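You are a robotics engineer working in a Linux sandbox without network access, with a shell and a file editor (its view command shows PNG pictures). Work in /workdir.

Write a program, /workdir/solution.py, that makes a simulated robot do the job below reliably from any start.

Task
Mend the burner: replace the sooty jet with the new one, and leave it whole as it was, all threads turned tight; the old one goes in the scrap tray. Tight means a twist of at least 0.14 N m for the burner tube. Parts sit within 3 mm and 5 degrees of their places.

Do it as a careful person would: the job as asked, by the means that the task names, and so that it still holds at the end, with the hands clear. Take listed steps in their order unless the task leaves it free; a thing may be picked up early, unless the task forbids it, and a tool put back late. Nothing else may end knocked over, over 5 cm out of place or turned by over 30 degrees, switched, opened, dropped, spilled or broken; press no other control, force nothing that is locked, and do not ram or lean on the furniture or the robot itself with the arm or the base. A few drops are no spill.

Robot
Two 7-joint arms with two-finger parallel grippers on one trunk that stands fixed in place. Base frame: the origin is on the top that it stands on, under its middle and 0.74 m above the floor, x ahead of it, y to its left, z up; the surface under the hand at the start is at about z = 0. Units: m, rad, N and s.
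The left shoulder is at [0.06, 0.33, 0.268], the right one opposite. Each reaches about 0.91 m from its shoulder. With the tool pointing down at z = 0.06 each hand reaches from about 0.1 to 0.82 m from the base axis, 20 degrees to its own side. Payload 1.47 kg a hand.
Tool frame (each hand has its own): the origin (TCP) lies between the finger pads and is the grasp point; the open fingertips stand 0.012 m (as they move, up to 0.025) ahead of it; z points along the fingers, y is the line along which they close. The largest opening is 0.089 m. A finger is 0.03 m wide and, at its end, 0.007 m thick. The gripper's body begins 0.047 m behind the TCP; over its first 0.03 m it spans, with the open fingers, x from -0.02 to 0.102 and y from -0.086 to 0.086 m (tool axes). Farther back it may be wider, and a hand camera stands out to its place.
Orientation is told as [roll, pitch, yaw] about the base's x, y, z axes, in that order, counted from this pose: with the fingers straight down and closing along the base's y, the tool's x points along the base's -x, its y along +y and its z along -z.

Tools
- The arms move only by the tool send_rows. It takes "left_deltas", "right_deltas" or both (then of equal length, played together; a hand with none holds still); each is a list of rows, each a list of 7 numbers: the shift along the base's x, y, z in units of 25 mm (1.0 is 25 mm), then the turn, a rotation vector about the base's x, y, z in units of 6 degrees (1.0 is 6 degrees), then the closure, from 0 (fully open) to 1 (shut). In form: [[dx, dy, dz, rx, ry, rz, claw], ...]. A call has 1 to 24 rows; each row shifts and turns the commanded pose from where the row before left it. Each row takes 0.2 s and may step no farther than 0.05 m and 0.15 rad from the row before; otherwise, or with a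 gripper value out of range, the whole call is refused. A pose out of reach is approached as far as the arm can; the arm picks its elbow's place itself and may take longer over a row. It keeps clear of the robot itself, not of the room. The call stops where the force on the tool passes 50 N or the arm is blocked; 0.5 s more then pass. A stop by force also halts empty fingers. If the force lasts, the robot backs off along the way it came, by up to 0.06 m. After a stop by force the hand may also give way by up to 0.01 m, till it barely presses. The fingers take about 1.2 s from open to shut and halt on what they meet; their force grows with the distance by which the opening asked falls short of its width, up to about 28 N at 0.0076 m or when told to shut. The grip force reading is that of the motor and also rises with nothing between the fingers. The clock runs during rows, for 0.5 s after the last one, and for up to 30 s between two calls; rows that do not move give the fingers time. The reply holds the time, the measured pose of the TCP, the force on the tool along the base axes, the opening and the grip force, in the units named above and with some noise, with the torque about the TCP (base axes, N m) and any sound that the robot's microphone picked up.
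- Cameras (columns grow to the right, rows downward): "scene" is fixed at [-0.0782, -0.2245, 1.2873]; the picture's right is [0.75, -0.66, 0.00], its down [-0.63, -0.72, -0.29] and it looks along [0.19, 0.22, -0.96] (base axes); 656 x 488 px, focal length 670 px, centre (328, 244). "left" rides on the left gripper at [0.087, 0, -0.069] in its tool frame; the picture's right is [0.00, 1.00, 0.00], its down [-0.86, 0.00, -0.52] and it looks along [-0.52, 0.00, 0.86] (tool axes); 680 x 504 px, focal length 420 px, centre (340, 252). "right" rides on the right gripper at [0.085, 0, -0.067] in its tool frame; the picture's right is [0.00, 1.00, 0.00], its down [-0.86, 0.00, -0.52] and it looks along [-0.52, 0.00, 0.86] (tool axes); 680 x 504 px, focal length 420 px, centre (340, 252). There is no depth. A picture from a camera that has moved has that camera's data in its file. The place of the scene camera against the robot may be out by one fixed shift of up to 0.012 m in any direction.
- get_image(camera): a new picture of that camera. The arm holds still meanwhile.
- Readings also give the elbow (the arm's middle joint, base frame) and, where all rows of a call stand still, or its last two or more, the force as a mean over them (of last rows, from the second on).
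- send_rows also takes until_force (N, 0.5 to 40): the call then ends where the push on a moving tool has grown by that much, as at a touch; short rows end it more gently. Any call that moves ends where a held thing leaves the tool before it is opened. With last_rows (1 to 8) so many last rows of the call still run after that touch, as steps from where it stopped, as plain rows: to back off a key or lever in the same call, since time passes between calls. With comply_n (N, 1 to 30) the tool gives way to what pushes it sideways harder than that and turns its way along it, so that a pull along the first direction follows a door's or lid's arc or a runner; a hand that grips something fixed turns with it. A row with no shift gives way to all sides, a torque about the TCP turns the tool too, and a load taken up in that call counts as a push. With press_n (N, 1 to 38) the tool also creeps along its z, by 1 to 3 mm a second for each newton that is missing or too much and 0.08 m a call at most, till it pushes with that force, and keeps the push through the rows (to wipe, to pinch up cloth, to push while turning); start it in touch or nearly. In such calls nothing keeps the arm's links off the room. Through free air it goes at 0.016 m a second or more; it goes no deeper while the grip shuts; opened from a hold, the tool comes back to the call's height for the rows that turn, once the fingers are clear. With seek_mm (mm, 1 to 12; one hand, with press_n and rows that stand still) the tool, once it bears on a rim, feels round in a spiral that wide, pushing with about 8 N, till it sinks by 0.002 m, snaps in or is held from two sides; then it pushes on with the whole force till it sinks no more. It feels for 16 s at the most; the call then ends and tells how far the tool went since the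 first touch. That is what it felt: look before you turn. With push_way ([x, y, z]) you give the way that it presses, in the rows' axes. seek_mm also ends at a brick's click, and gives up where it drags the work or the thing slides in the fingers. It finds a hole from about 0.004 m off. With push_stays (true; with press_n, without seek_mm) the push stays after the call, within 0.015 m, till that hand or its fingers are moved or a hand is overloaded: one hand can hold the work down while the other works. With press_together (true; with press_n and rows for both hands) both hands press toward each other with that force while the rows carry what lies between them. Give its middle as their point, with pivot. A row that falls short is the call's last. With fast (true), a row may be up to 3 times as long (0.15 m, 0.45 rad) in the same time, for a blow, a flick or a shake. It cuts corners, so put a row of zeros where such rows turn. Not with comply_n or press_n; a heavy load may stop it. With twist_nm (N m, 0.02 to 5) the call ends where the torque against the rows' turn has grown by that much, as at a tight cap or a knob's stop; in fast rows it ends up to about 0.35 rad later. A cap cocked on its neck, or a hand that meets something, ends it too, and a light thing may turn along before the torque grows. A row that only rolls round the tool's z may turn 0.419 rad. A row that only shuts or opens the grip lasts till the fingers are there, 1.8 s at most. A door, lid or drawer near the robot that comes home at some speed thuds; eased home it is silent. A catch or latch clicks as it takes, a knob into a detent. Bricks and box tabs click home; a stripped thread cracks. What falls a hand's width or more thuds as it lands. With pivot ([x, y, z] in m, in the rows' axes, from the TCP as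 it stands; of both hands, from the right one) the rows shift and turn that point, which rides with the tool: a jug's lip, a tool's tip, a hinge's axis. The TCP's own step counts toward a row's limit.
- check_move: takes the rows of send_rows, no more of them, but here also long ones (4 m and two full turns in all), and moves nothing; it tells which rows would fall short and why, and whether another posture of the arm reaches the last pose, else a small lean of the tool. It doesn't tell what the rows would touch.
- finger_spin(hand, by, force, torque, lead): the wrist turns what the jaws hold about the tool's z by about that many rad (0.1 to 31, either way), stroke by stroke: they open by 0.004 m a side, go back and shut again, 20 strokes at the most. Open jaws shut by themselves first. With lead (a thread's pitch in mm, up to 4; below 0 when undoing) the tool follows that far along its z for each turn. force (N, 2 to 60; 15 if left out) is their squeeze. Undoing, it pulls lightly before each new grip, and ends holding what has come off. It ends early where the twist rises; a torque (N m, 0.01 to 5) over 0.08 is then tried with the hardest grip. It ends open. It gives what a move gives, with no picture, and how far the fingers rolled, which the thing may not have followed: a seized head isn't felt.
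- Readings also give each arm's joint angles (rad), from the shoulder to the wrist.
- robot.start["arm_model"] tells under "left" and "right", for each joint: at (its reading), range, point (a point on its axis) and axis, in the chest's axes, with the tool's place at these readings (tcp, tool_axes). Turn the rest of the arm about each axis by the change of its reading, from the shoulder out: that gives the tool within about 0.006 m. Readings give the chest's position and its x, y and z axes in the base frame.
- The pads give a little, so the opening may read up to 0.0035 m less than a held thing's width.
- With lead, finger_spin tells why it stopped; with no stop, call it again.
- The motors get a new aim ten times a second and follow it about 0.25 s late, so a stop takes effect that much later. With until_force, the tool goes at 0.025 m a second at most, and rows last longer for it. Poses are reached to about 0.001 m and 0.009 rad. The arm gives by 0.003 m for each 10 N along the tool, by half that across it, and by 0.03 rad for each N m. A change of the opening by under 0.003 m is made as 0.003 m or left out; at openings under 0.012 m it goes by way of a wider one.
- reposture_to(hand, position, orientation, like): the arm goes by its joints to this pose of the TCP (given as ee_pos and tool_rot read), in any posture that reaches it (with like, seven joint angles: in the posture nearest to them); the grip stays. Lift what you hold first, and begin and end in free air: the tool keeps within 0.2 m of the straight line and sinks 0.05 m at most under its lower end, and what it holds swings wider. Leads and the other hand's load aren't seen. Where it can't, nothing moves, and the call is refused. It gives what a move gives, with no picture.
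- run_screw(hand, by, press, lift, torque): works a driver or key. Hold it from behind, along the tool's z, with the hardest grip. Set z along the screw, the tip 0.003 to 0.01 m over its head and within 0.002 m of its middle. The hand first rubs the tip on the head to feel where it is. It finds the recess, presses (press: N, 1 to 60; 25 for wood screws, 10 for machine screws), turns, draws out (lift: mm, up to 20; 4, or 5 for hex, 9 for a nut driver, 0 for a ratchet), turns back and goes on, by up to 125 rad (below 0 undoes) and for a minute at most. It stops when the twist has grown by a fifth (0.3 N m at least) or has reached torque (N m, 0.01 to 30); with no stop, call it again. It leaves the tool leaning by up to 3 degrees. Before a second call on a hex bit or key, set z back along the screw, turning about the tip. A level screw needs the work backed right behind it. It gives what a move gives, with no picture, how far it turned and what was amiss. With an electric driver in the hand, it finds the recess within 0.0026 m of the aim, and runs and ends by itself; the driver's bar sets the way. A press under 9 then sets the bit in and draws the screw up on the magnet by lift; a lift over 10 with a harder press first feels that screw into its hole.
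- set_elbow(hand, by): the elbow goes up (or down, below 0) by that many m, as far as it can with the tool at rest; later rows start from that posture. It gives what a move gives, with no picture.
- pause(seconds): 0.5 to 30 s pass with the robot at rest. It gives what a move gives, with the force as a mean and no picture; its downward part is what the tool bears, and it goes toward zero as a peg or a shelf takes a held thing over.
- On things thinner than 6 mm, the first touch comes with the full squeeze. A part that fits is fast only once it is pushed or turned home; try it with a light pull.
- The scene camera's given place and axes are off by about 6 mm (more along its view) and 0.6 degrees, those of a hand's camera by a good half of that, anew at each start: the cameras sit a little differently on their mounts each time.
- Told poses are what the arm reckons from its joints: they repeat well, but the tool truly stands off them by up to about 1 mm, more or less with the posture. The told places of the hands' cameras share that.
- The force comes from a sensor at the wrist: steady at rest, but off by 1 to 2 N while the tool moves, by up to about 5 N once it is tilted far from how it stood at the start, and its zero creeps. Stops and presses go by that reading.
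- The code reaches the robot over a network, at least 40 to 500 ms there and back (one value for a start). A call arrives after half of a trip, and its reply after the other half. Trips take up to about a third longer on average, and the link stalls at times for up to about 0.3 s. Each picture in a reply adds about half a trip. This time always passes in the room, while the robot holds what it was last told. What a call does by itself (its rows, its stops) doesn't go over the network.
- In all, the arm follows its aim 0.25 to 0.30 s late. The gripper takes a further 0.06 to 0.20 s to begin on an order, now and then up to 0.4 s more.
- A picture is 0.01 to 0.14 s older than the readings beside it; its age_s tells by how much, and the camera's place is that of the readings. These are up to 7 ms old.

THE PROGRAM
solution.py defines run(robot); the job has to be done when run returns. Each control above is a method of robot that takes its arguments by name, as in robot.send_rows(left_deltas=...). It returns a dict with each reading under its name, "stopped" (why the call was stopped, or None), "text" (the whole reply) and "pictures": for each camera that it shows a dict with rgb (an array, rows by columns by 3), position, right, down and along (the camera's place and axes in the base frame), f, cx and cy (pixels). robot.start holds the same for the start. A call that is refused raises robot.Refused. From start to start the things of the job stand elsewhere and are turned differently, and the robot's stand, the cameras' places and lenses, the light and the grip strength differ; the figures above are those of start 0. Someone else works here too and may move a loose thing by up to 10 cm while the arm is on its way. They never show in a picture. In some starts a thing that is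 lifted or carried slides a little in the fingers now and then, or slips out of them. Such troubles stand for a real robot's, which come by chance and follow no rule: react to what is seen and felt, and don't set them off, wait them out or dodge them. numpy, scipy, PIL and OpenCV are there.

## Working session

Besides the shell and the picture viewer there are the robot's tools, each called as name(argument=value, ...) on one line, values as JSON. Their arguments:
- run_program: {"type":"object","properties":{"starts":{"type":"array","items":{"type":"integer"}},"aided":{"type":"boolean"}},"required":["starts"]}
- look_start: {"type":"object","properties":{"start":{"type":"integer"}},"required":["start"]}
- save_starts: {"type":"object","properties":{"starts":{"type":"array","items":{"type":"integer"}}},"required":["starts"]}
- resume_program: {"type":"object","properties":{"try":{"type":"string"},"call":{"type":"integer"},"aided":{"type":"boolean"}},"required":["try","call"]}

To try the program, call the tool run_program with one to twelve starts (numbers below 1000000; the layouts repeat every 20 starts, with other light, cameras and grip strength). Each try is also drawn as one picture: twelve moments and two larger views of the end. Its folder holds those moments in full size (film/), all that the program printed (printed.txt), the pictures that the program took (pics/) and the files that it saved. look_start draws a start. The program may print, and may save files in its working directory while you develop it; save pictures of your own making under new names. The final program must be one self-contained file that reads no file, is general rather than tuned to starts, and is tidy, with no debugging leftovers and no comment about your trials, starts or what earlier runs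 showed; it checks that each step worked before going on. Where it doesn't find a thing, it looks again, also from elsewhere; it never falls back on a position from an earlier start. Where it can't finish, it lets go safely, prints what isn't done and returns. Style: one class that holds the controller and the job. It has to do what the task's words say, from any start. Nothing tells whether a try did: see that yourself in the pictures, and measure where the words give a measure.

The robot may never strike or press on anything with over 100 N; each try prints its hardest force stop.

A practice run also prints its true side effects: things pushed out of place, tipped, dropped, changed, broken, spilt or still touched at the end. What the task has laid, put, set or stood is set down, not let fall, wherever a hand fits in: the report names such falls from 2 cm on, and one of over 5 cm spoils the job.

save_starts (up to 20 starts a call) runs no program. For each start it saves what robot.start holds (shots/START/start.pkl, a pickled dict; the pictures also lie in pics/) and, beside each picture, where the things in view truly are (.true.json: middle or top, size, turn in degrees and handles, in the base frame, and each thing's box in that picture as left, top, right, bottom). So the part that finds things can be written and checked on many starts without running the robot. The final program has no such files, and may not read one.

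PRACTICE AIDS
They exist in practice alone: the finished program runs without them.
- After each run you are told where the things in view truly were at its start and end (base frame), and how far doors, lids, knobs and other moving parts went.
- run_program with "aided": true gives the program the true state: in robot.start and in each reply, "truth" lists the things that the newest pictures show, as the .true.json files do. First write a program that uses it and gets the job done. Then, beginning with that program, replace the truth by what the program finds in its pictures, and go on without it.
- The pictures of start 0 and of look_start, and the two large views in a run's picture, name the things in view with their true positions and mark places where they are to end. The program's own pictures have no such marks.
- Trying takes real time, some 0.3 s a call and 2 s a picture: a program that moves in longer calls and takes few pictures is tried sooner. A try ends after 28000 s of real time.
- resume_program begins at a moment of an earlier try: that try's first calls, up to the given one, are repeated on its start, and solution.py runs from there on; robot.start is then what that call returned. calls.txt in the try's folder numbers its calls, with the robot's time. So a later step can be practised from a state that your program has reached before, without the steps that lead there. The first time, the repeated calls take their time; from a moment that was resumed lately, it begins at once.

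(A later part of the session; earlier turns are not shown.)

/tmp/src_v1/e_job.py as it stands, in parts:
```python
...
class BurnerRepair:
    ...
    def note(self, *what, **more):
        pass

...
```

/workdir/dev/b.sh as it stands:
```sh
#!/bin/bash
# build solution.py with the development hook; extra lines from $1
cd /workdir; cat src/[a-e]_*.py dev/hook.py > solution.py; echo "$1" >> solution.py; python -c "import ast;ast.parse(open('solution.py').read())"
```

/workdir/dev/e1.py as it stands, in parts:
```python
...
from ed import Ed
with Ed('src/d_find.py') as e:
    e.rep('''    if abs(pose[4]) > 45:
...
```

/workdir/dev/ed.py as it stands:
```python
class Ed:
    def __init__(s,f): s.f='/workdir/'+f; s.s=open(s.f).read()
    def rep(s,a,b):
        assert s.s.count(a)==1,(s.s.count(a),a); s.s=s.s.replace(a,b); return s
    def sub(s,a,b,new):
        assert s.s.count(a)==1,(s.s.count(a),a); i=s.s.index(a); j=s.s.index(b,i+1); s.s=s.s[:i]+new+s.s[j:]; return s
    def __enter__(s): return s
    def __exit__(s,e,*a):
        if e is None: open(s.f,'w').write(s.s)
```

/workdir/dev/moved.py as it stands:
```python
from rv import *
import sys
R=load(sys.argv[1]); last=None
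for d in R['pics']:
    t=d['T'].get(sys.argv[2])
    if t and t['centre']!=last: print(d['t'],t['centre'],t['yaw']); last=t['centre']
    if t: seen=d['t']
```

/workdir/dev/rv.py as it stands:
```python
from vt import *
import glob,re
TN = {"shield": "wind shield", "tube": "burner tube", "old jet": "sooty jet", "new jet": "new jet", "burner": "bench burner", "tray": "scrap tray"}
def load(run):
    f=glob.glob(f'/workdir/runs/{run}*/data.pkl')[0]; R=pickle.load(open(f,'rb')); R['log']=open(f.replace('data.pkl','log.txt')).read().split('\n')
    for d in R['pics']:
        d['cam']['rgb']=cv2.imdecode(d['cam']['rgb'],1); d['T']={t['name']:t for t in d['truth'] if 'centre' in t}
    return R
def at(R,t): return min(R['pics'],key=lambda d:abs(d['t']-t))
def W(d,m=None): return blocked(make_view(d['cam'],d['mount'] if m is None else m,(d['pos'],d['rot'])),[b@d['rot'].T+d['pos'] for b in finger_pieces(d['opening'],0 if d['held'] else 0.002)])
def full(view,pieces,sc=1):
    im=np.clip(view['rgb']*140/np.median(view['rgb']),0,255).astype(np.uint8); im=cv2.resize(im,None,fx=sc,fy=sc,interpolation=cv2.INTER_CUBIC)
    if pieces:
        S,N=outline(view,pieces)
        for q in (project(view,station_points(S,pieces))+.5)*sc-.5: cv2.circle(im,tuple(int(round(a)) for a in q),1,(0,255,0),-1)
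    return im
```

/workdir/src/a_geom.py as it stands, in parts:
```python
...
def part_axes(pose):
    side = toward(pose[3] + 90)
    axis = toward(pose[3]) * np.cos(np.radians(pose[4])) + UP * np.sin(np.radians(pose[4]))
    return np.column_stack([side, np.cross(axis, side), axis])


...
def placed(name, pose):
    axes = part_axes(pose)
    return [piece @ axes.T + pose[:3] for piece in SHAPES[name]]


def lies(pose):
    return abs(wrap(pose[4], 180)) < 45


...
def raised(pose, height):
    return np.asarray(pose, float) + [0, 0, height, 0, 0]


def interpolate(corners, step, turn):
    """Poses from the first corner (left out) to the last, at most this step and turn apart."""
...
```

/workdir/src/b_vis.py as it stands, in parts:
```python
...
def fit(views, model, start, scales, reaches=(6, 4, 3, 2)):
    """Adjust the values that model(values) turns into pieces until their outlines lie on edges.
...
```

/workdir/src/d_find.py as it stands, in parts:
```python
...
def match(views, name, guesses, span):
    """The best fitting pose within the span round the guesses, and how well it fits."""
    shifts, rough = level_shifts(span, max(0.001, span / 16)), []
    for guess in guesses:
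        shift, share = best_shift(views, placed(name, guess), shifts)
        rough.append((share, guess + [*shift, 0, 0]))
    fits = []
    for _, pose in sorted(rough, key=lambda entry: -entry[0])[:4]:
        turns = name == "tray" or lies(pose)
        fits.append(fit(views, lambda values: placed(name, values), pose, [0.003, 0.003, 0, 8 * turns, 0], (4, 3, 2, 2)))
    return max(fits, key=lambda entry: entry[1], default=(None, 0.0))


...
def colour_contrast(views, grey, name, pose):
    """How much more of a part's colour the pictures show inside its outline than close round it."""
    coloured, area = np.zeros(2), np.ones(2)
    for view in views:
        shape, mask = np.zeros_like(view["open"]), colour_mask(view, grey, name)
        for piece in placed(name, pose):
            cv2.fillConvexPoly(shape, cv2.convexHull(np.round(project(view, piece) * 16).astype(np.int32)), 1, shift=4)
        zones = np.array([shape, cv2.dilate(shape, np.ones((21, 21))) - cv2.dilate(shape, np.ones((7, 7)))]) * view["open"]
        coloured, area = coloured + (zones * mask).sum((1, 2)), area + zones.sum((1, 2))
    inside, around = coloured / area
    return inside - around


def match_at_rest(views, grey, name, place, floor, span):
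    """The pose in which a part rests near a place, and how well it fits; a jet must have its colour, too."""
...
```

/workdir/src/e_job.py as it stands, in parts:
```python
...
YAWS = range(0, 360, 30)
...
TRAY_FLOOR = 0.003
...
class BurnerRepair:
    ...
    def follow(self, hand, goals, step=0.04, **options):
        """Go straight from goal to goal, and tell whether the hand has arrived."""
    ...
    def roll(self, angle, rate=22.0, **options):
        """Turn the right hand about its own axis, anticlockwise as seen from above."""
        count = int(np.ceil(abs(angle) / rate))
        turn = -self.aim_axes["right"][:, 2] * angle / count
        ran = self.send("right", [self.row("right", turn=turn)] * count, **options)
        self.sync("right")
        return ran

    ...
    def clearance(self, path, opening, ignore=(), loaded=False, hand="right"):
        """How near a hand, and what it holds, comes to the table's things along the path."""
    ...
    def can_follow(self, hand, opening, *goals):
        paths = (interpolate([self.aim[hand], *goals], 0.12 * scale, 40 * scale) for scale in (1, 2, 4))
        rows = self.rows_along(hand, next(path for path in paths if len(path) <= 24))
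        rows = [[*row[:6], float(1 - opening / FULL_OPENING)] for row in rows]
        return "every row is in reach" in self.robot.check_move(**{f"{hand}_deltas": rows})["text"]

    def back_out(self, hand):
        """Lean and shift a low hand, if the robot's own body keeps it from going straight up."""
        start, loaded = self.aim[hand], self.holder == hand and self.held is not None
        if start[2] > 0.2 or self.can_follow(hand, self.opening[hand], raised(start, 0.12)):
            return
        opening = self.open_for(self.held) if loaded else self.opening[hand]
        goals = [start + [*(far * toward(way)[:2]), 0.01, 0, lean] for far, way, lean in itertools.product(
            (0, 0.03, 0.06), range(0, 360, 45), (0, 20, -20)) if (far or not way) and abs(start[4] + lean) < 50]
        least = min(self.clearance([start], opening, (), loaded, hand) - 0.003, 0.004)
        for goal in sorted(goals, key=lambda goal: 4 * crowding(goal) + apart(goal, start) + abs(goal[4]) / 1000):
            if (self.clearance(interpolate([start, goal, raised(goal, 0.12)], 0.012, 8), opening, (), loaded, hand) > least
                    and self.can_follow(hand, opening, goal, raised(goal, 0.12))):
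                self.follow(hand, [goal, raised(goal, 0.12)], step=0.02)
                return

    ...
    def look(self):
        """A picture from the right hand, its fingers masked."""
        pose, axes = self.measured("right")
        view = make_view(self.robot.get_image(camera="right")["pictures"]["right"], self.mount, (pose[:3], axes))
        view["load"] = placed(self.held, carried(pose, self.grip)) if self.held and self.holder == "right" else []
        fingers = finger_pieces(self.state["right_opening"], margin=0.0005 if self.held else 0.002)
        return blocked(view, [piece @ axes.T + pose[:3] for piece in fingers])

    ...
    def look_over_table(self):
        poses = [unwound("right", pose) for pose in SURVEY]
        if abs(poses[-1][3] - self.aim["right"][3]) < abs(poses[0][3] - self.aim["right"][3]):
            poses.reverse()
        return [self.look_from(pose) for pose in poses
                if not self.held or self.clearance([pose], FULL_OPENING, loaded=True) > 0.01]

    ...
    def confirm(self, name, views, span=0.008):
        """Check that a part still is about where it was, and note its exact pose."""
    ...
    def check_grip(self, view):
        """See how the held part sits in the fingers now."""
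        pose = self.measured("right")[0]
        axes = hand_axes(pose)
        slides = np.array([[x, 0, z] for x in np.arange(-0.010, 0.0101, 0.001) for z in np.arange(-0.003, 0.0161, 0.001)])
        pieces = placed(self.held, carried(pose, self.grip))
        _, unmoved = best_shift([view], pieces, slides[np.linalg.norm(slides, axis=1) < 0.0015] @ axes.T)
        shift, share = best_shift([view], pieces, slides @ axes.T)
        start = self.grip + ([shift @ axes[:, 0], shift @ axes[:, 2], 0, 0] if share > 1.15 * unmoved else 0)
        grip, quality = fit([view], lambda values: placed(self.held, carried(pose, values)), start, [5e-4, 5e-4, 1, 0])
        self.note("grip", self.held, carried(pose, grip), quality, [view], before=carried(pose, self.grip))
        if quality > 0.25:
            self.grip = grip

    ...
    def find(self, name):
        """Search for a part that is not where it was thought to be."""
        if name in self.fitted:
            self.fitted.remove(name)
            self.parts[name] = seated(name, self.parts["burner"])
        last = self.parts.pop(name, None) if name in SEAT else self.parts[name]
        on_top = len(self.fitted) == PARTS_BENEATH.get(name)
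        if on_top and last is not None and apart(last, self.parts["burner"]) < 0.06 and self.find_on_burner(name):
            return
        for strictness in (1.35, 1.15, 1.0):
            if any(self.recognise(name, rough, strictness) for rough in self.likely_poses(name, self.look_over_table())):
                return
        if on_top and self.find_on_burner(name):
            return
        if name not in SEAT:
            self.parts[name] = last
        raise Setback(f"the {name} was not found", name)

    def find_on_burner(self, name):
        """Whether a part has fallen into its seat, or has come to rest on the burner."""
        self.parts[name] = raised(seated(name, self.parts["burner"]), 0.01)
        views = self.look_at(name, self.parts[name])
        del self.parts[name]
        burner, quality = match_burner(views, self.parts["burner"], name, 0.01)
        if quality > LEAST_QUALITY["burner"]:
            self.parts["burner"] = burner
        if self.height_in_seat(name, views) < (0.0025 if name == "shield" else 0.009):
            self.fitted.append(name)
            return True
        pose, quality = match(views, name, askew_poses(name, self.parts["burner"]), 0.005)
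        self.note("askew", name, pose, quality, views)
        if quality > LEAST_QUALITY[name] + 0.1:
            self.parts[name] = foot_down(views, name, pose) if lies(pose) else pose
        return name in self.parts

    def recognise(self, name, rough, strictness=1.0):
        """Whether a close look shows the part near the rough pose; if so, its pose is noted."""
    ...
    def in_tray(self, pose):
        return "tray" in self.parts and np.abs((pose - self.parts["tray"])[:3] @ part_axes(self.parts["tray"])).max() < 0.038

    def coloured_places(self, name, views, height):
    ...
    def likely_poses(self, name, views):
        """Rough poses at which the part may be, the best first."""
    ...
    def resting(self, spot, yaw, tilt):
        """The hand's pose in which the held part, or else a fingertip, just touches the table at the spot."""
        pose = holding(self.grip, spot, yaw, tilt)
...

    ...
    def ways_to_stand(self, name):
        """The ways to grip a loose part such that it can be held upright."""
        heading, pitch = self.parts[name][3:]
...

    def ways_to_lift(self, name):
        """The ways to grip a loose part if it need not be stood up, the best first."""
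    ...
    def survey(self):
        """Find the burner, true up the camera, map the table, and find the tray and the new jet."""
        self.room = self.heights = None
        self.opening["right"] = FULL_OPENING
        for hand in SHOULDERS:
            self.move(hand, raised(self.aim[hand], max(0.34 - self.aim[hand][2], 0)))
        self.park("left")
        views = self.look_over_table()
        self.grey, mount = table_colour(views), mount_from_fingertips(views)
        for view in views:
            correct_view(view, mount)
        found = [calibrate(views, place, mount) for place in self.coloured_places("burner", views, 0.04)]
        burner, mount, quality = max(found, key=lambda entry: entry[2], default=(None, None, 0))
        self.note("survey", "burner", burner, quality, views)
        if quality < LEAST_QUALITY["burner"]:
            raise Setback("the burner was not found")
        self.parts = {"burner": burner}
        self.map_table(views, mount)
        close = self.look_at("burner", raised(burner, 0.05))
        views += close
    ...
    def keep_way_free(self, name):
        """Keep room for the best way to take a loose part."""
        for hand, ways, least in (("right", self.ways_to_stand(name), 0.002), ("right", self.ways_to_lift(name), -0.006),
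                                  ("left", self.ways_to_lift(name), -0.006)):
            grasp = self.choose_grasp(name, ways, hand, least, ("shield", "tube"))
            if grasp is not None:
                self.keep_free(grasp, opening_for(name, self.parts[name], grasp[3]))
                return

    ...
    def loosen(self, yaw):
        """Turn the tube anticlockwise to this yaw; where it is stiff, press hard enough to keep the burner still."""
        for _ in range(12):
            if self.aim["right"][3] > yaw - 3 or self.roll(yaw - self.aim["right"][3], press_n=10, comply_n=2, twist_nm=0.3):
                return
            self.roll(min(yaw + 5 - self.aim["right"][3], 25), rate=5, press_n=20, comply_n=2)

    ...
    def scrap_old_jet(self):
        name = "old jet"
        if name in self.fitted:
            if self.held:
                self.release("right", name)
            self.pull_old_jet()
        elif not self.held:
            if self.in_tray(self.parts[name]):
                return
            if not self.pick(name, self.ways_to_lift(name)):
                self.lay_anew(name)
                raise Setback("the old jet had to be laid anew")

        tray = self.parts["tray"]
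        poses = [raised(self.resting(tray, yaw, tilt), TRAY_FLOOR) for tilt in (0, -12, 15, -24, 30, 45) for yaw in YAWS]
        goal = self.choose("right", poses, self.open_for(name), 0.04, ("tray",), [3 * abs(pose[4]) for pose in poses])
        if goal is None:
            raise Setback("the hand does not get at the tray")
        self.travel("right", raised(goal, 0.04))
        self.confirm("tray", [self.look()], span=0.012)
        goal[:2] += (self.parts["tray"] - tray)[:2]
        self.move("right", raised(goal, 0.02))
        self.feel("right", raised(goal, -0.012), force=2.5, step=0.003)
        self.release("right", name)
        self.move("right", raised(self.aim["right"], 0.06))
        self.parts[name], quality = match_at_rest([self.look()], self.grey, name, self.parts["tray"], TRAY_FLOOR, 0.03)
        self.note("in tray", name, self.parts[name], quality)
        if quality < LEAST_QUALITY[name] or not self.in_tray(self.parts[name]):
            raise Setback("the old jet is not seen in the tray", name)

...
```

View /workdir/pics/x.png

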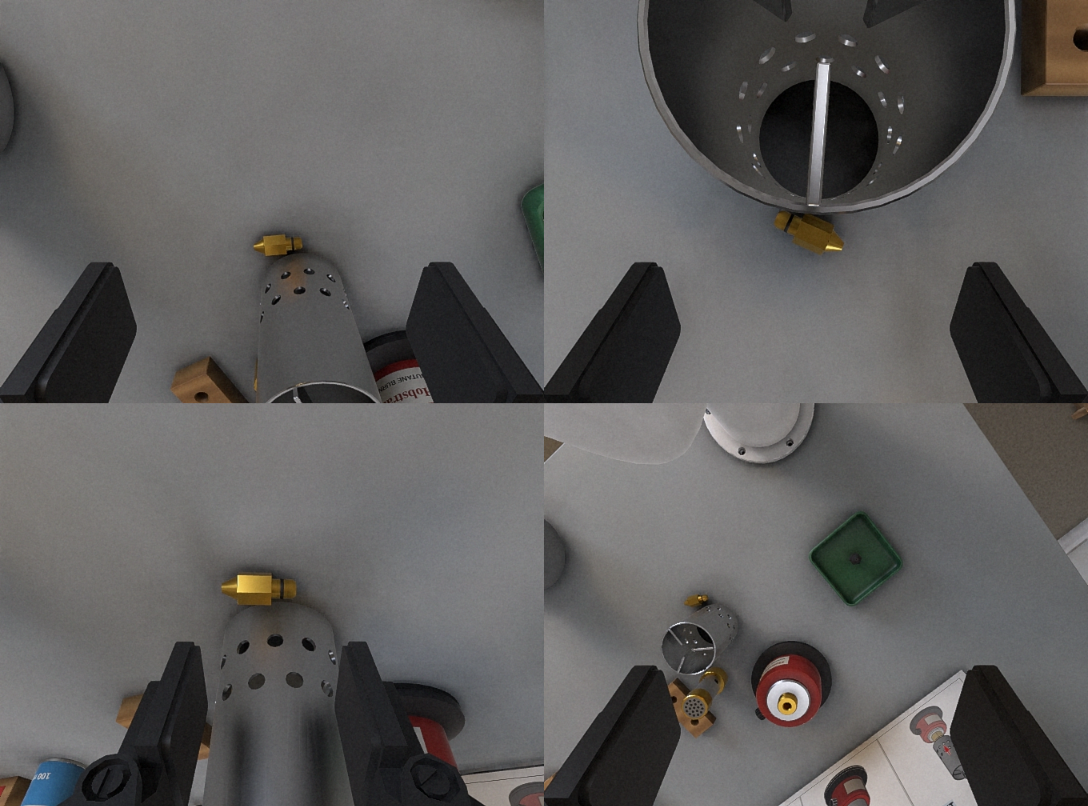

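```bash
cd /workdir; python dev/moved.py 073_start247 'wind shield'; sed -n 248,268p runs/073_start247/log.txt | sed -E 's/ +/ /g' | cut -c1-200; for s in 243 252 242; do echo == $s; grep -n -B3 -E '#! (the right hand did not|the fingers met|the hands do not|the hand does not)' runs/073_start$s/log.txt | sed -E 's/ +/ /g' | cut -c1-260; done
```

```text
7.9 [0.335, 0.145, 0.109] -90.0
89.7 [0.335, 0.144, 0.109] -93.0
116.6 [0.23, 0.11, 0.051] -68.0
215.2 [0.218, 0.118, 0.051] -64.0
505.6 [0.22, 0.114, 0.051] -49.0
525.1 [0.223, 0.108, 0.051] -48.0
 398.8 pic 49
 401.4 r n6 {'fast': True} p=[299.7 18.9 329.8] r=[ -0.2 19.9 -19.7] F=[0.2, -0.2, -0.5] Tz=-0.02 op=88.9 q=[ -78 9 128 107 12 86 -112] el=563 
 401.4 pic 50
 404.2 r n6 {'fast': True} p=[ 300.2 -219.2 329.7] r=[ -0.1 20.2 -30.3] F=[0.0, -0.1, -0.3] Tz=-0.01 op=88.9 q=[-103 48 137 128 -11 97 -104] el=492 
 405.7 r n0 {'hand': 'right', 'by': 0.045811233005557235} p=[ 300.1 -219.2 329.8] r=[ -0.2 20.2 -30.2] F=[0.0, 0.0, -0.4] Tz=-0.01 op=88.9 q=[-131 35 153 128 2 95 -122] el=535 
 405.7 pic 51
 405.7 # peaks new jet [ 50. 180.] 0.59; [ 245. -220.] 0.23; [ 305. -280.] 0.15; [-65. 210.] 0.14;
 412.2 r n18 p=[ 58.9 164.4 51. ] r=[ 0.1 29.9 -59.8] F=[0.3, 0.3, -1.0] Tz=0.02 op=88.9 q=[ -59 -18 149 134 87 22 -107] el=532 
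 412.2 pic 52
 412.2 check: right hand would fall short: row 8 (row 8: the arm would meet the other arm; short by 0.047 m and 0.0 rad; no clear posture reaches the last pose from
 412.2 check: right hand would fall short: row 9 (row 9: the arm would meet the other arm; short by 0.06 m and 0.0 rad; no clear posture reaches the last pose from 
 419.9 r n24 p=[119. 103.4 171.7] r=[ -0.1 14.9 163.3] F=[0.6, -0.2, -1.5] Tz=0.01 op=88.9 q=[-56 -1 145 126 -17 58 115] el=561 
 422.2 r n7 p=[ 85.6 118.9 186.3] r=[ -0.1 10. 120.1] F=[0.7, -0.8, -0.4] Tz=0.01 op=88.9 q=[-60 -6 148 117 -2 67 149] el=555 
 423.9 r n1 p=[ 84.4 119.8 187.7] r=[ 0. 9.9 120.2] F=[0.8, -0.1, -0.6] Tz=-0.01 op=88.9 q=[-86 -5 175 116 -5 67 151] el=555 
 423.9 pic 53
 423.9 # find new jet [ 48.1 178.7 6. 70. 0. ] q=0.85 err [ 0.1 -0.3 0. ] y174 t90
 423.9 check: right hand would fall short: row 4, 5 (row 4: the arm would meet the other arm; short by 0.023 m and 0.0 rad; another posture of the arm reaches the l
 423.9 check: right hand would fall short: row 4, 5, 6 (row 4: the arm would meet the other arm; short by 0.027 m and 0.0 rad; no clear posture reaches the last pos
 423.9 check: right hand would fall short: row 4 (row 4: the arm would meet the other arm; short by 0.018 m and 0.0 rad; another posture of the arm reaches the last
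 430.8 r n14 p=[ 47.5 179.2 68.2] r=[ 0.4 -30.1 159.8] F=[0.4, 0.0, -0.6] Tz=0.0 op=44.9 q=[-70 -23 151 122 59 49 58] el=520 
 430.8 pic 54
== 243
426- 584.1 pic 86
427- 591.2 r n24 p=[326.2 286.9 186.1] r=[ 0. 12.4 8.5] F=[0.1, -0.4, -0.2] Tz=-0.07 op=89.0 q=[ 55 69 50 21 -35 103 -116] el=340 
428- 593.0 r n3 p=[322.8 285.5 187.2] r=[ 0. 10.7 19.4] F=[-0.3, -0.9, 0.0] Tz=-0.05 op=89.0 q=[ 57 65 34 25 -22 100 -128] el=350 right hand out of reach, approached as far as the arm can: row 2 (row 2: the arm is stretched; short by 0.001 m and 0.07 rad)
429: 593.0 #! the right hand did not get where it was sent
--
450- 624.5 pic 95
451- 631.9 r n24 p=[325.3 288.1 188.3] r=[ 0.2 12. 8.7] F=[0.0, -0.5, -0.2] Tz=-0.05 op=89.0 q=[ 57 70 47 17 -33 103 -117] el=335 
452- 633.7 r n3 p=[324.6 288.8 187.5] r=[ 0.1 12. 8.7] F=[-0.2, -0.1, -0.4] Tz=-0.05 op=89.0 q=[ 56 69 47 20 -33 102 -117] el=339 right hand out of reach, approached as far as the arm can: row 1 (row 1: the arm is stretched; short by 0.001 m and 0.122 rad)
453: 633.7 #! the right hand did not get where it was sent
--
483- 680.5 # confirm new jet [379.1 318.1 6. 266.5 0. ] q=0.71 err [ 1.1 -0.9 0. ] y12 t90
484- 682.3 r n1 p=[380. 322.8 54.5] r=[ 0.1 -30.1 -3.4] F=[0.1, -0.2, -0.1] Tz=-0.03 op=45.1 q=[ 57 64 30 57 -62 68 -79] el=357 
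485- 683.6 r n5 {'until_force': 3.0} p=[379.9 323.2 48.8] r=[ -0.1 -30.1 -3.3] F=[0.0, 0.1, 0.2] Tz=-0.05 op=45.1 q=[ 57 64 29 57 -62 67 -79] el=354 stopped in row 3 (right hand): the force on the tool changed by as much as was asked; the commanded pose now li
486: 683.6 #! the fingers met something on the way down to the new jet
== 252
288- 454.9 check: right hand would fall short: row 1, 2, 3, 4 (row 1: joint 6, 7 at its end (1 is at the shoulder); short by 0.035 m and 0.227 rad; another posture of t
289- 454.9 check: right hand would fall short: row 1, 2, 3, 4, 5 (row 1: joint 6, 7 at its end (1 is at the shoulder); short by 0.036 m and 0.384 rad; another posture o
290- 454.9 check: right hand would fall short: row 1, 2, 3, 4, 5, 6 (row 1: joint 6, 7 at its end (1 is at the shoulder); short by 0.025 m and 0.279 rad; another postur
291: 454.9 #! the hands do not get at the old jet
--
349- 477.6 check: right hand would fall short: row 2, 3, 4 (row 2: joint 6, 7 at its end (1 is at the shoulder); short by 0.04 m and 0.471 rad; another posture of the a
350- 477.6 check: right hand would fall short: row 2, 3, 4, 5 (row 2: joint 6, 7 at its end (1 is at the shoulder); short by 0.033 m and 0.628 rad; another posture of t
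351- 477.6 check: right hand would fall short: row 2, 3, 4, 5, 6 (row 2: joint 6, 7 at its end (1 is at the shoulder); short by 0.022 m and 0.454 rad; another posture o
352: 477.6 #! the hands do not get at the old jet
== 242
93- 139.5 # confirm shield [159.2 30.6 51. 332.9 90. ] q=0.74 err [-1.8 0.6 0. ] y-138 t0
94- 139.5 ## take_off_tube call 88
95- 139.5 check: right hand would fall short: row 2, 3, 4, 5, 6, 7, 8 (row 2: the arm would meet the other arm; short by 0.011 m and 0.419 rad; another posture of the 
96: 139.5 #! the hand does not get at the tube
```

```bash
cd /workdir; sed -n '225,236p;286,300p;350,362p' runs/073_start252/log.txt | sed -E 's/ +/ /g' | cut -c1-200; echo; sed -n '86,102p' runs/073_start242/log.txt | sed -E 's/ +/ /g' | cut -c1-200
```

```text
 384.5 r n7 {'fast': True} p=[261. 250.6 329.7] r=[ 0. 20. -40.2] F=[-0.6, 0.4, 0.1] Tz=0.0 op=88.4 q=[ 34 28 42 73 0 77 -68] el=507 
 384.5 pic 61
 387.0 r n6 {'fast': True} p=[299.2 19.1 329.9] r=[ 0.2 20. -20. ] F=[-1.0, -0.3, -0.2] Tz=-0.03 op=88.4 q=[ 6 -7 37 106 22 89 -120] el=564 
 387.0 pic 62
 389.7 r n6 {'fast': True} p=[ 300. -220.4 330.1] r=[ -0.2 19.9 -30. ] F=[-0.5, -0.2, -0.3] Tz=-0.01 op=88.4 q=[ -6 -31 13 127 18 100 -145] el=545 
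 389.7 pic 63
 389.7 # likely tube [ 236. -134. 16. 240. 0.] 0.40; [293. 255. 16. 271. 0.] 0.29; [290. 254. 19. 271. 0.] 0.30;
 398.9 r n7 p=[ 208.4 -118.8 126.1] r=[ -0.3 10.2 -30. ] F=[-0.3, 0.0, 0.0] Tz=-0.01 op=88.4 q=[ 8 -42 40 162 40 63 -133] el=513 
 398.9 pic 64
 403.3 r n12 p=[268.7 -77.2 187.6] r=[ 0. 9.8 -120.3] F=[-0.4, -0.4, -0.3] Tz=-0.01 op=88.4 q=[-11 -57 53 153 51 69 -51] el=456 
 404.3 r n1 p=[268.5 -78.3 188.3] r=[ -0.2 10.3 -119.6] F=[-0.4, -0.4, -0.3] Tz=-0.01 op=88.4 q=[-10 -57 52 153 52 69 -52] el=456 
 405.8 r n0 {'hand': 'right', 'by': 0.0751348294003646} p=[268.2 -78.7 187.6] r=[ -0.2 10.3 -119.6] F=[-0.5, -0.5, -0.3] Tz=-0.01 op=88.4 q=[ 19 -39 29 156 27 52 -32] el=526 
 454.9 check: right hand would fall short: row 1, 2, 3, 4 (row 1: joint 6, 7 at its end (1 is at the shoulder); short by 0.041 m and 0.332 rad; another posture of t
 454.9 check: right hand would fall short: row 1, 2, 3, 4, 5 (row 1: joint 6, 7 at its end (1 is at the shoulder); short by 0.041 m and 0.244 rad; another posture o
 454.9 check: right hand would fall short: row 1, 2, 3, 4 (row 1: joint 6, 7 at its end (1 is at the shoulder); short by 0.035 m and 0.227 rad; another posture of t
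 454.9 check: right hand would fall short: row 1, 2, 3, 4, 5 (row 1: joint 6, 7 at its end (1 is at the shoulder); short by 0.036 m and 0.384 rad; another posture o
 454.9 check: right hand would fall short: row 1, 2, 3, 4, 5, 6 (row 1: joint 6, 7 at its end (1 is at the shoulder); short by 0.025 m and 0.279 rad; another postur
 454.9 #! the hands do not get at the old jet
 454.9 check: right hand would fall short: row 1 (row 1: joint 5, 6 at its end (1 is at the shoulder); short by 0.119 m and 0.0 rad; another posture of the arm reac
 454.9 check: right hand would fall short: row 2 (row 2: joint 5, 6 at its end (1 is at the shoulder); short by 0.025 m and 0.0 rad; another posture of the arm reac
 454.9 check: right hand would fall short: row 1, 2 (row 1: joint 5, 6 at its end (1 is at the shoulder); short by 0.009 m and 0.0 rad; another posture of the arm r
 454.9 check: right hand would fall short: row 2 (row 2: joint 5, 6 at its end (1 is at the shoulder); short by 0.037 m and 0.0 rad; another posture of the arm reac
 454.9 check: right hand would fall short: row 2 (row 2: joint 5, 6 at its end (1 is at the shoulder); short by 0.027 m and 0.0 rad; another posture of the arm reac
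 454.9 check: right hand would fall short: row 2 (row 2: joint 5, 6 at its end (1 is at the shoulder); short by 0.014 m and 0.0 rad; another posture of the arm reac
 454.9 check: right hand would fall short: row 2 (row 2: joint 5, 6 at its end (1 is at the shoulder); short by 0.023 m and 0.0 rad; another posture of the arm reac
 454.9 check: right hand would fall short: row 2 (row 2: joint 5, 6 at its end (1 is at the shoulder); short by 0.035 m and 0.0 rad; another posture of the arm reac
 454.9 check: right hand would fall short: row 2 (row 2: joint 5, 6 at its end (1 is at the shoulder); short by 0.016 m and 0.017 rad; another posture of the arm re
 477.6 check: right hand would fall short: row 2, 3, 4, 5 (row 2: joint 6, 7 at its end (1 is at the shoulder); short by 0.033 m and 0.628 rad; another posture of t
 477.6 check: right hand would fall short: row 2, 3, 4, 5, 6 (row 2: joint 6, 7 at its end (1 is at the shoulder); short by 0.022 m and 0.454 rad; another posture o
 477.6 #! the hands do not get at the old jet
 487.2 r n5 {'fast': True} p=[ 317.7 -183.4 350. ] r=[ 0.1 -0.1 -150.2] F=[-0.4, -0.8, 0.1] Tz=0.0 op=27.5 q=[ -51 -18 63 104 -164 -85 159] el=554 
 492.9 r n0 {'hand': 'right', 'position': (0.33, -0.36, 0.33), 'like': [-0.1, -0.5, 0.0, 2.25, 0.0, 1.45, 0.0], 'orientation': [0, 0, -3.141592653589793]} p=[ 330.3 -360. 330.5] r=[ -0.3 0. -179.9] F=
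 496.3 r n12 {'fast': True} p=[307.3 -5. 278.3] r=[ 0.4 -0.1 -127.5] F=[-0.6, -0.3, -0.2] Tz=-0.01 op=27.5 q=[ 16 -16 33 122 9 72 -7] el=562 
 501.1 r n18 p=[337.1 90.4 183.5] r=[ 0.3 -11.9 104.8] F=[-0.1, -0.3, -0.5] Tz=-0.02 op=27.5 q=[ 15 6 39 122 8 47 124] el=556 
 502.1 r n1 p=[338.4 89.2 185.1] r=[ 0.2 -11.9 104.9] F=[-0.3, -0.4, -0.3] Tz=-0.02 op=27.5 q=[ 15 5 39 122 8 47 123] el=556 
 506.9 l n16 p=[367. 206.7 181.9] r=[ 0.3 -42.1 -105.2] F=[0.2, 0.3, 0.2] Tz=-0.02 op=88.7 q=[ -3 -15 0 146 43 70 49] el=565 
 508.3 l n3 p=[351.5 148.4 114.5] r=[ 0.2 -42. -105.1] F=[0.3, 0.5, 0.1] Tz=-0.03 op=88.7 q=[ 4 -8 6 152 55 56 45] el=565 
 508.3 pic 70
 508.3 # confirm burner [336.7 94. 38. 0. 90. ] q=0.74 err [ 1.7 -1. 0. ] y-90 t0
 510.0 l n1 p=[346.1 131.3 96. ] r=[ 0.3 -42. -105.1] F=[0.2, 0.3, 0.2] Tz=-0.03 op=88.7 q=[ 6 -5 8 153 59 52 43] el=564 

 128.1 r n1 p=[274.2 -10.2 37.5] r=[ 0.3 44.8 -26.7] F=[0.2, 0.9, 0.5] Tz=0.1 op=55.5 q=[ -14 32 51 133 21 49 -133] el=500 
 133.9 r n18 p=[150. 35.8 103.7] r=[ 0. -45.3 -27. ] F=[1.2, -0.6, -1.1] Tz=-0.02 op=55.1 q=[ 45 22 55 127 -51 84 -23] el=528 
 134.7 r n1 p=[152.1 34.5 102. ] r=[ -0.3 -45.2 -26.9] F=[1.3, -0.5, -0.8] Tz=-0.02 op=55.1 q=[ 44 22 55 127 -51 83 -23] el=528 
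 137.3 r n15 {'until_force': 2.5} p=[151.9 34.6 78.3] r=[ -0.2 -45.2 -27. ] F=[1.1, -0.6, 0.1] Tz=0.0 op=55.1 q=[ 46 26 53 127 -54 83 -20] el=517 stopped in row 10 (right hand): the force on the tool 
 138.5 r n1 p=[151.9 34.6 78.2] r=[ -0.2 -45.2 -27. ] F=[1.4, -0.6, 0.1] Tz=-0.02 op=80.3 q=[ 46 26 53 127 -54 83 -20] el=517 
 139.5 r n2 p=[151.4 34.5 146.3] r=[ -0.1 -45. -27. ] F=[1.0, 0.0, 0.5] Tz=-0.04 op=80.3 q=[ 41 14 58 127 -45 84 -30] el=545 
 139.5 pic 24
 139.5 # confirm shield [159.2 30.6 51. 332.9 90. ] q=0.74 err [-1.8 0.6 0. ] y-138 t0
 139.5 ## take_off_tube call 88
 139.5 check: right hand would fall short: row 2, 3, 4, 5, 6, 7, 8 (row 2: the arm would meet the other arm; short by 0.011 m and 0.419 rad; another posture of the 
 139.5 #! the hand does not get at the tube
 143.5 r n14 p=[205. -5.2 277.5] r=[ -0.2 0.4 -114.4] F=[0.6, -0.1, -0.3] Tz=0.0 op=80.3 q=[ 22 -31 36 132 18 75 -17] el=542 
 148.0 r n18 p=[235.1 96.2 189.7] r=[ -0.1 0.2 115.6] F=[0.3, -0.3, -0.2] Tz=0.0 op=46.2 q=[-29 -29 88 121 32 64 108] el=526 
 148.8 r n1 p=[235.5 94.1 190.6] r=[ -0.1 0.1 115.7] F=[0.4, -0.1, -0.3] Tz=0.0 op=46.2 q=[-28 -28 87 121 32 64 108] el=527 
 148.8 pic 25
 148.8 # confirm burner [235.2 94.2 38. 0. 90. ] q=0.83 err [ 0.2 -0.8 0. ] y-90 t0
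 149.8 r n1 p=[235.6 93.6 176.3] r=[ 0. 0.2 115.7] F=[0.0, -0.2, -0.2] Tz=0.0 op=46.2 q=[-29 -29 89 123 33 62 107] el=525 
```

```bash
cd /workdir; python - <<'E'
import sys; sys.path.insert(0,'dev')
from ed import Ed
with Ed('src/e_job.py') as e:
    e.rep('''            if any(self.recognise(name, rough, strictness) for rough in self.likely_poses(name, self.look_over_table())):
                return
''','''            views = self.look_over_table()
            self.review(views)
            if any(self.recognise(name, rough, strictness) for rough in self.likely_poses(name, views)):
                return
''')
    e.rep('''    def find_on_burner(self, name):''','''    def review(self, views):
        """Note where shield and tube stand now, if they are set aside: a falling part may have pushed them."""
        for name in ("shield", "tube"):
            if name in self.parts and name != self.held:
                with contextlib.suppress(Setback):
                    self.confirm(name, views, span=0.025)

    def find_on_burner(self, name):''')
E
cat > dev/final.sh <<'E'
#!/bin/bash
# build the final solution.py
cd /workdir; cat src/[a-e]_*.py | grep -v 'self\.note(' > solution.py; python -c "import ast;ast.parse(open('solution.py').read())"; wc -l solution.py; awk 'length>120{print FILENAME":"FNR": "length}' solution.py
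E
chmod +x dev/final.sh; dev/final.sh; python -m pyflakes solution.py 2>&1 | head; python - <<'E'
import ast,re
s=open('/workdir/solution.py').read(); t=ast.parse(s)
names=[n.name for n in ast.walk(t) if isinstance(n,(ast.FunctionDef,ast.ClassDef))]+[x.id for n in t.body if isinstance(n,ast.Assign) for y in n.targets for x in ast.walk(y) if isinstance(x,ast.Name)]
print([n for n in names if len(re.findall(r'\b'+n+r'\b',s))<2])
for f in ast.walk(t):
    if isinstance(f,ast.FunctionDef):
        st={x.id for x in ast.walk(f) if isinstance(x,ast.Name) and isinstance(x.ctx,ast.Store)}|{a.arg for a in f.args.args}
        ld={x.id for x in ast.walk(f) if isinstance(x,ast.Name) and isinstance(x.ctx,ast.Load)}
        u=st-ld-{'_'}
        if u: print(f.name,u)
E
```

```text
1825 solution.py
solution.py:648: 121
solution.py:682: 123
solution.py:940: 123
solution.py:1064: 122
solution.py:1142: 125
solution.py:1449: 121
solution.py:1514: 125
solution.py:1600: 121
python3.13: No module named pyflakes
[]
```

```bash
cd /workdir; python - <<'E'
import sys; sys.path.insert(0,'dev')
from ed import Ed
with Ed('src/d_find.py') as e:
    e.rep('''        turns = name == "tray" or lies(pose)
        fits.append(fit(views, lambda values: placed(name, values), pose, [0.003, 0.003, 0, 8 * turns, 0], (4, 3, 2, 2)))
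''','''        scales = [0.003, 0.003, 0, 8 * (name == "tray" or lies(pose)), 0]
        fits.append(fit(views, lambda values: placed(name, values), pose, scales, (4, 3, 2, 2)))
''')
    e.rep('''        zones = np.array([shape, cv2.dilate(shape, np.ones((21, 21))) - cv2.dilate(shape, np.ones((7, 7)))]) * view["open"]
''','''        ring = cv2.dilate(shape, np.ones((21, 21))) - cv2.dilate(shape, np.ones((7, 7)))
        zones = np.array([shape, ring]) * view["open"]
''')
with Ed('src/e_job.py') as e:
    e.rep('''            if (self.clearance(interpolate([start, goal, raised(goal, 0.12)], 0.012, 8), opening, (), loaded, hand) > least
                    and self.can_follow(hand, opening, goal, raised(goal, 0.12))):
                self.follow(hand, [goal, raised(goal, 0.12)], step=0.02)
''','''            way = [goal, raised(goal, 0.12)]
            if (self.clearance(interpolate([start, *way], 0.012, 8), opening, (), loaded, hand) > least
                    and self.can_follow(hand, opening, *way)):
                self.follow(hand, way, step=0.02)
''')
    e.rep('''        slides = np.array([[x, 0, z] for x in np.arange(-0.010, 0.0101, 0.001) for z in np.arange(-0.003, 0.0161, 0.001)])
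''','''        slides = np.array([[x, 0, z] for x in range(-10, 11) for z in range(-3, 17)]) / 1000
''')
    e.rep('''        return "tray" in self.parts and np.abs((pose - self.parts["tray"])[:3] @ part_axes(self.parts["tray"])).max() < 0.038
''','''        tray = self.parts.get("tray")
        return tray is not None and np.abs((pose - tray)[:3] @ part_axes(tray)).max() < 0.038
''')
    e.rep('''        for hand, ways, least in (("right", self.ways_to_stand(name), 0.002), ("right", self.ways_to_lift(name), -0.006),
                                  ("left", self.ways_to_lift(name), -0.006)):
''','''        for hand, ways, least in (("right", self.ways_to_stand(name), 0.002),
                                  ("right", self.ways_to_lift(name), -0.006),
                                  ("left", self.ways_to_lift(name), -0.006)):
''')
    e.rep('''            if self.aim["right"][3] > yaw - 3 or self.roll(yaw - self.aim["right"][3], press_n=10, comply_n=2, twist_nm=0.3):
''','''            rest = yaw - self.aim["right"][3]
            if rest < 3 or self.roll(rest, press_n=10, comply_n=2, twist_nm=0.3):
''')
    e.rep('''        self.parts[name], quality = match_at_rest([self.look()], self.grey, name, self.parts["tray"], TRAY_FLOOR, 0.03)
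''','''        self.parts[name], quality = match_at_rest([self.look()], self.grey, name, self.parts["tray"], TRAY_FLOOR, 0.03)
''')
    e.rep('''        poses = [raised(self.resting(tray, yaw, tilt), TRAY_FLOOR) for tilt in (0, -12, 15, -24, 30, 45) for yaw in YAWS]
''','''        poses = [raised(self.resting(tray, yaw, tilt), TRAY_FLOOR)
                 for tilt in (0, -12, 15, -24, 30, 45) for yaw in YAWS]
''')
E
dev/final.sh; dev/b.sh ""
```

```text
1831 solution.py
```

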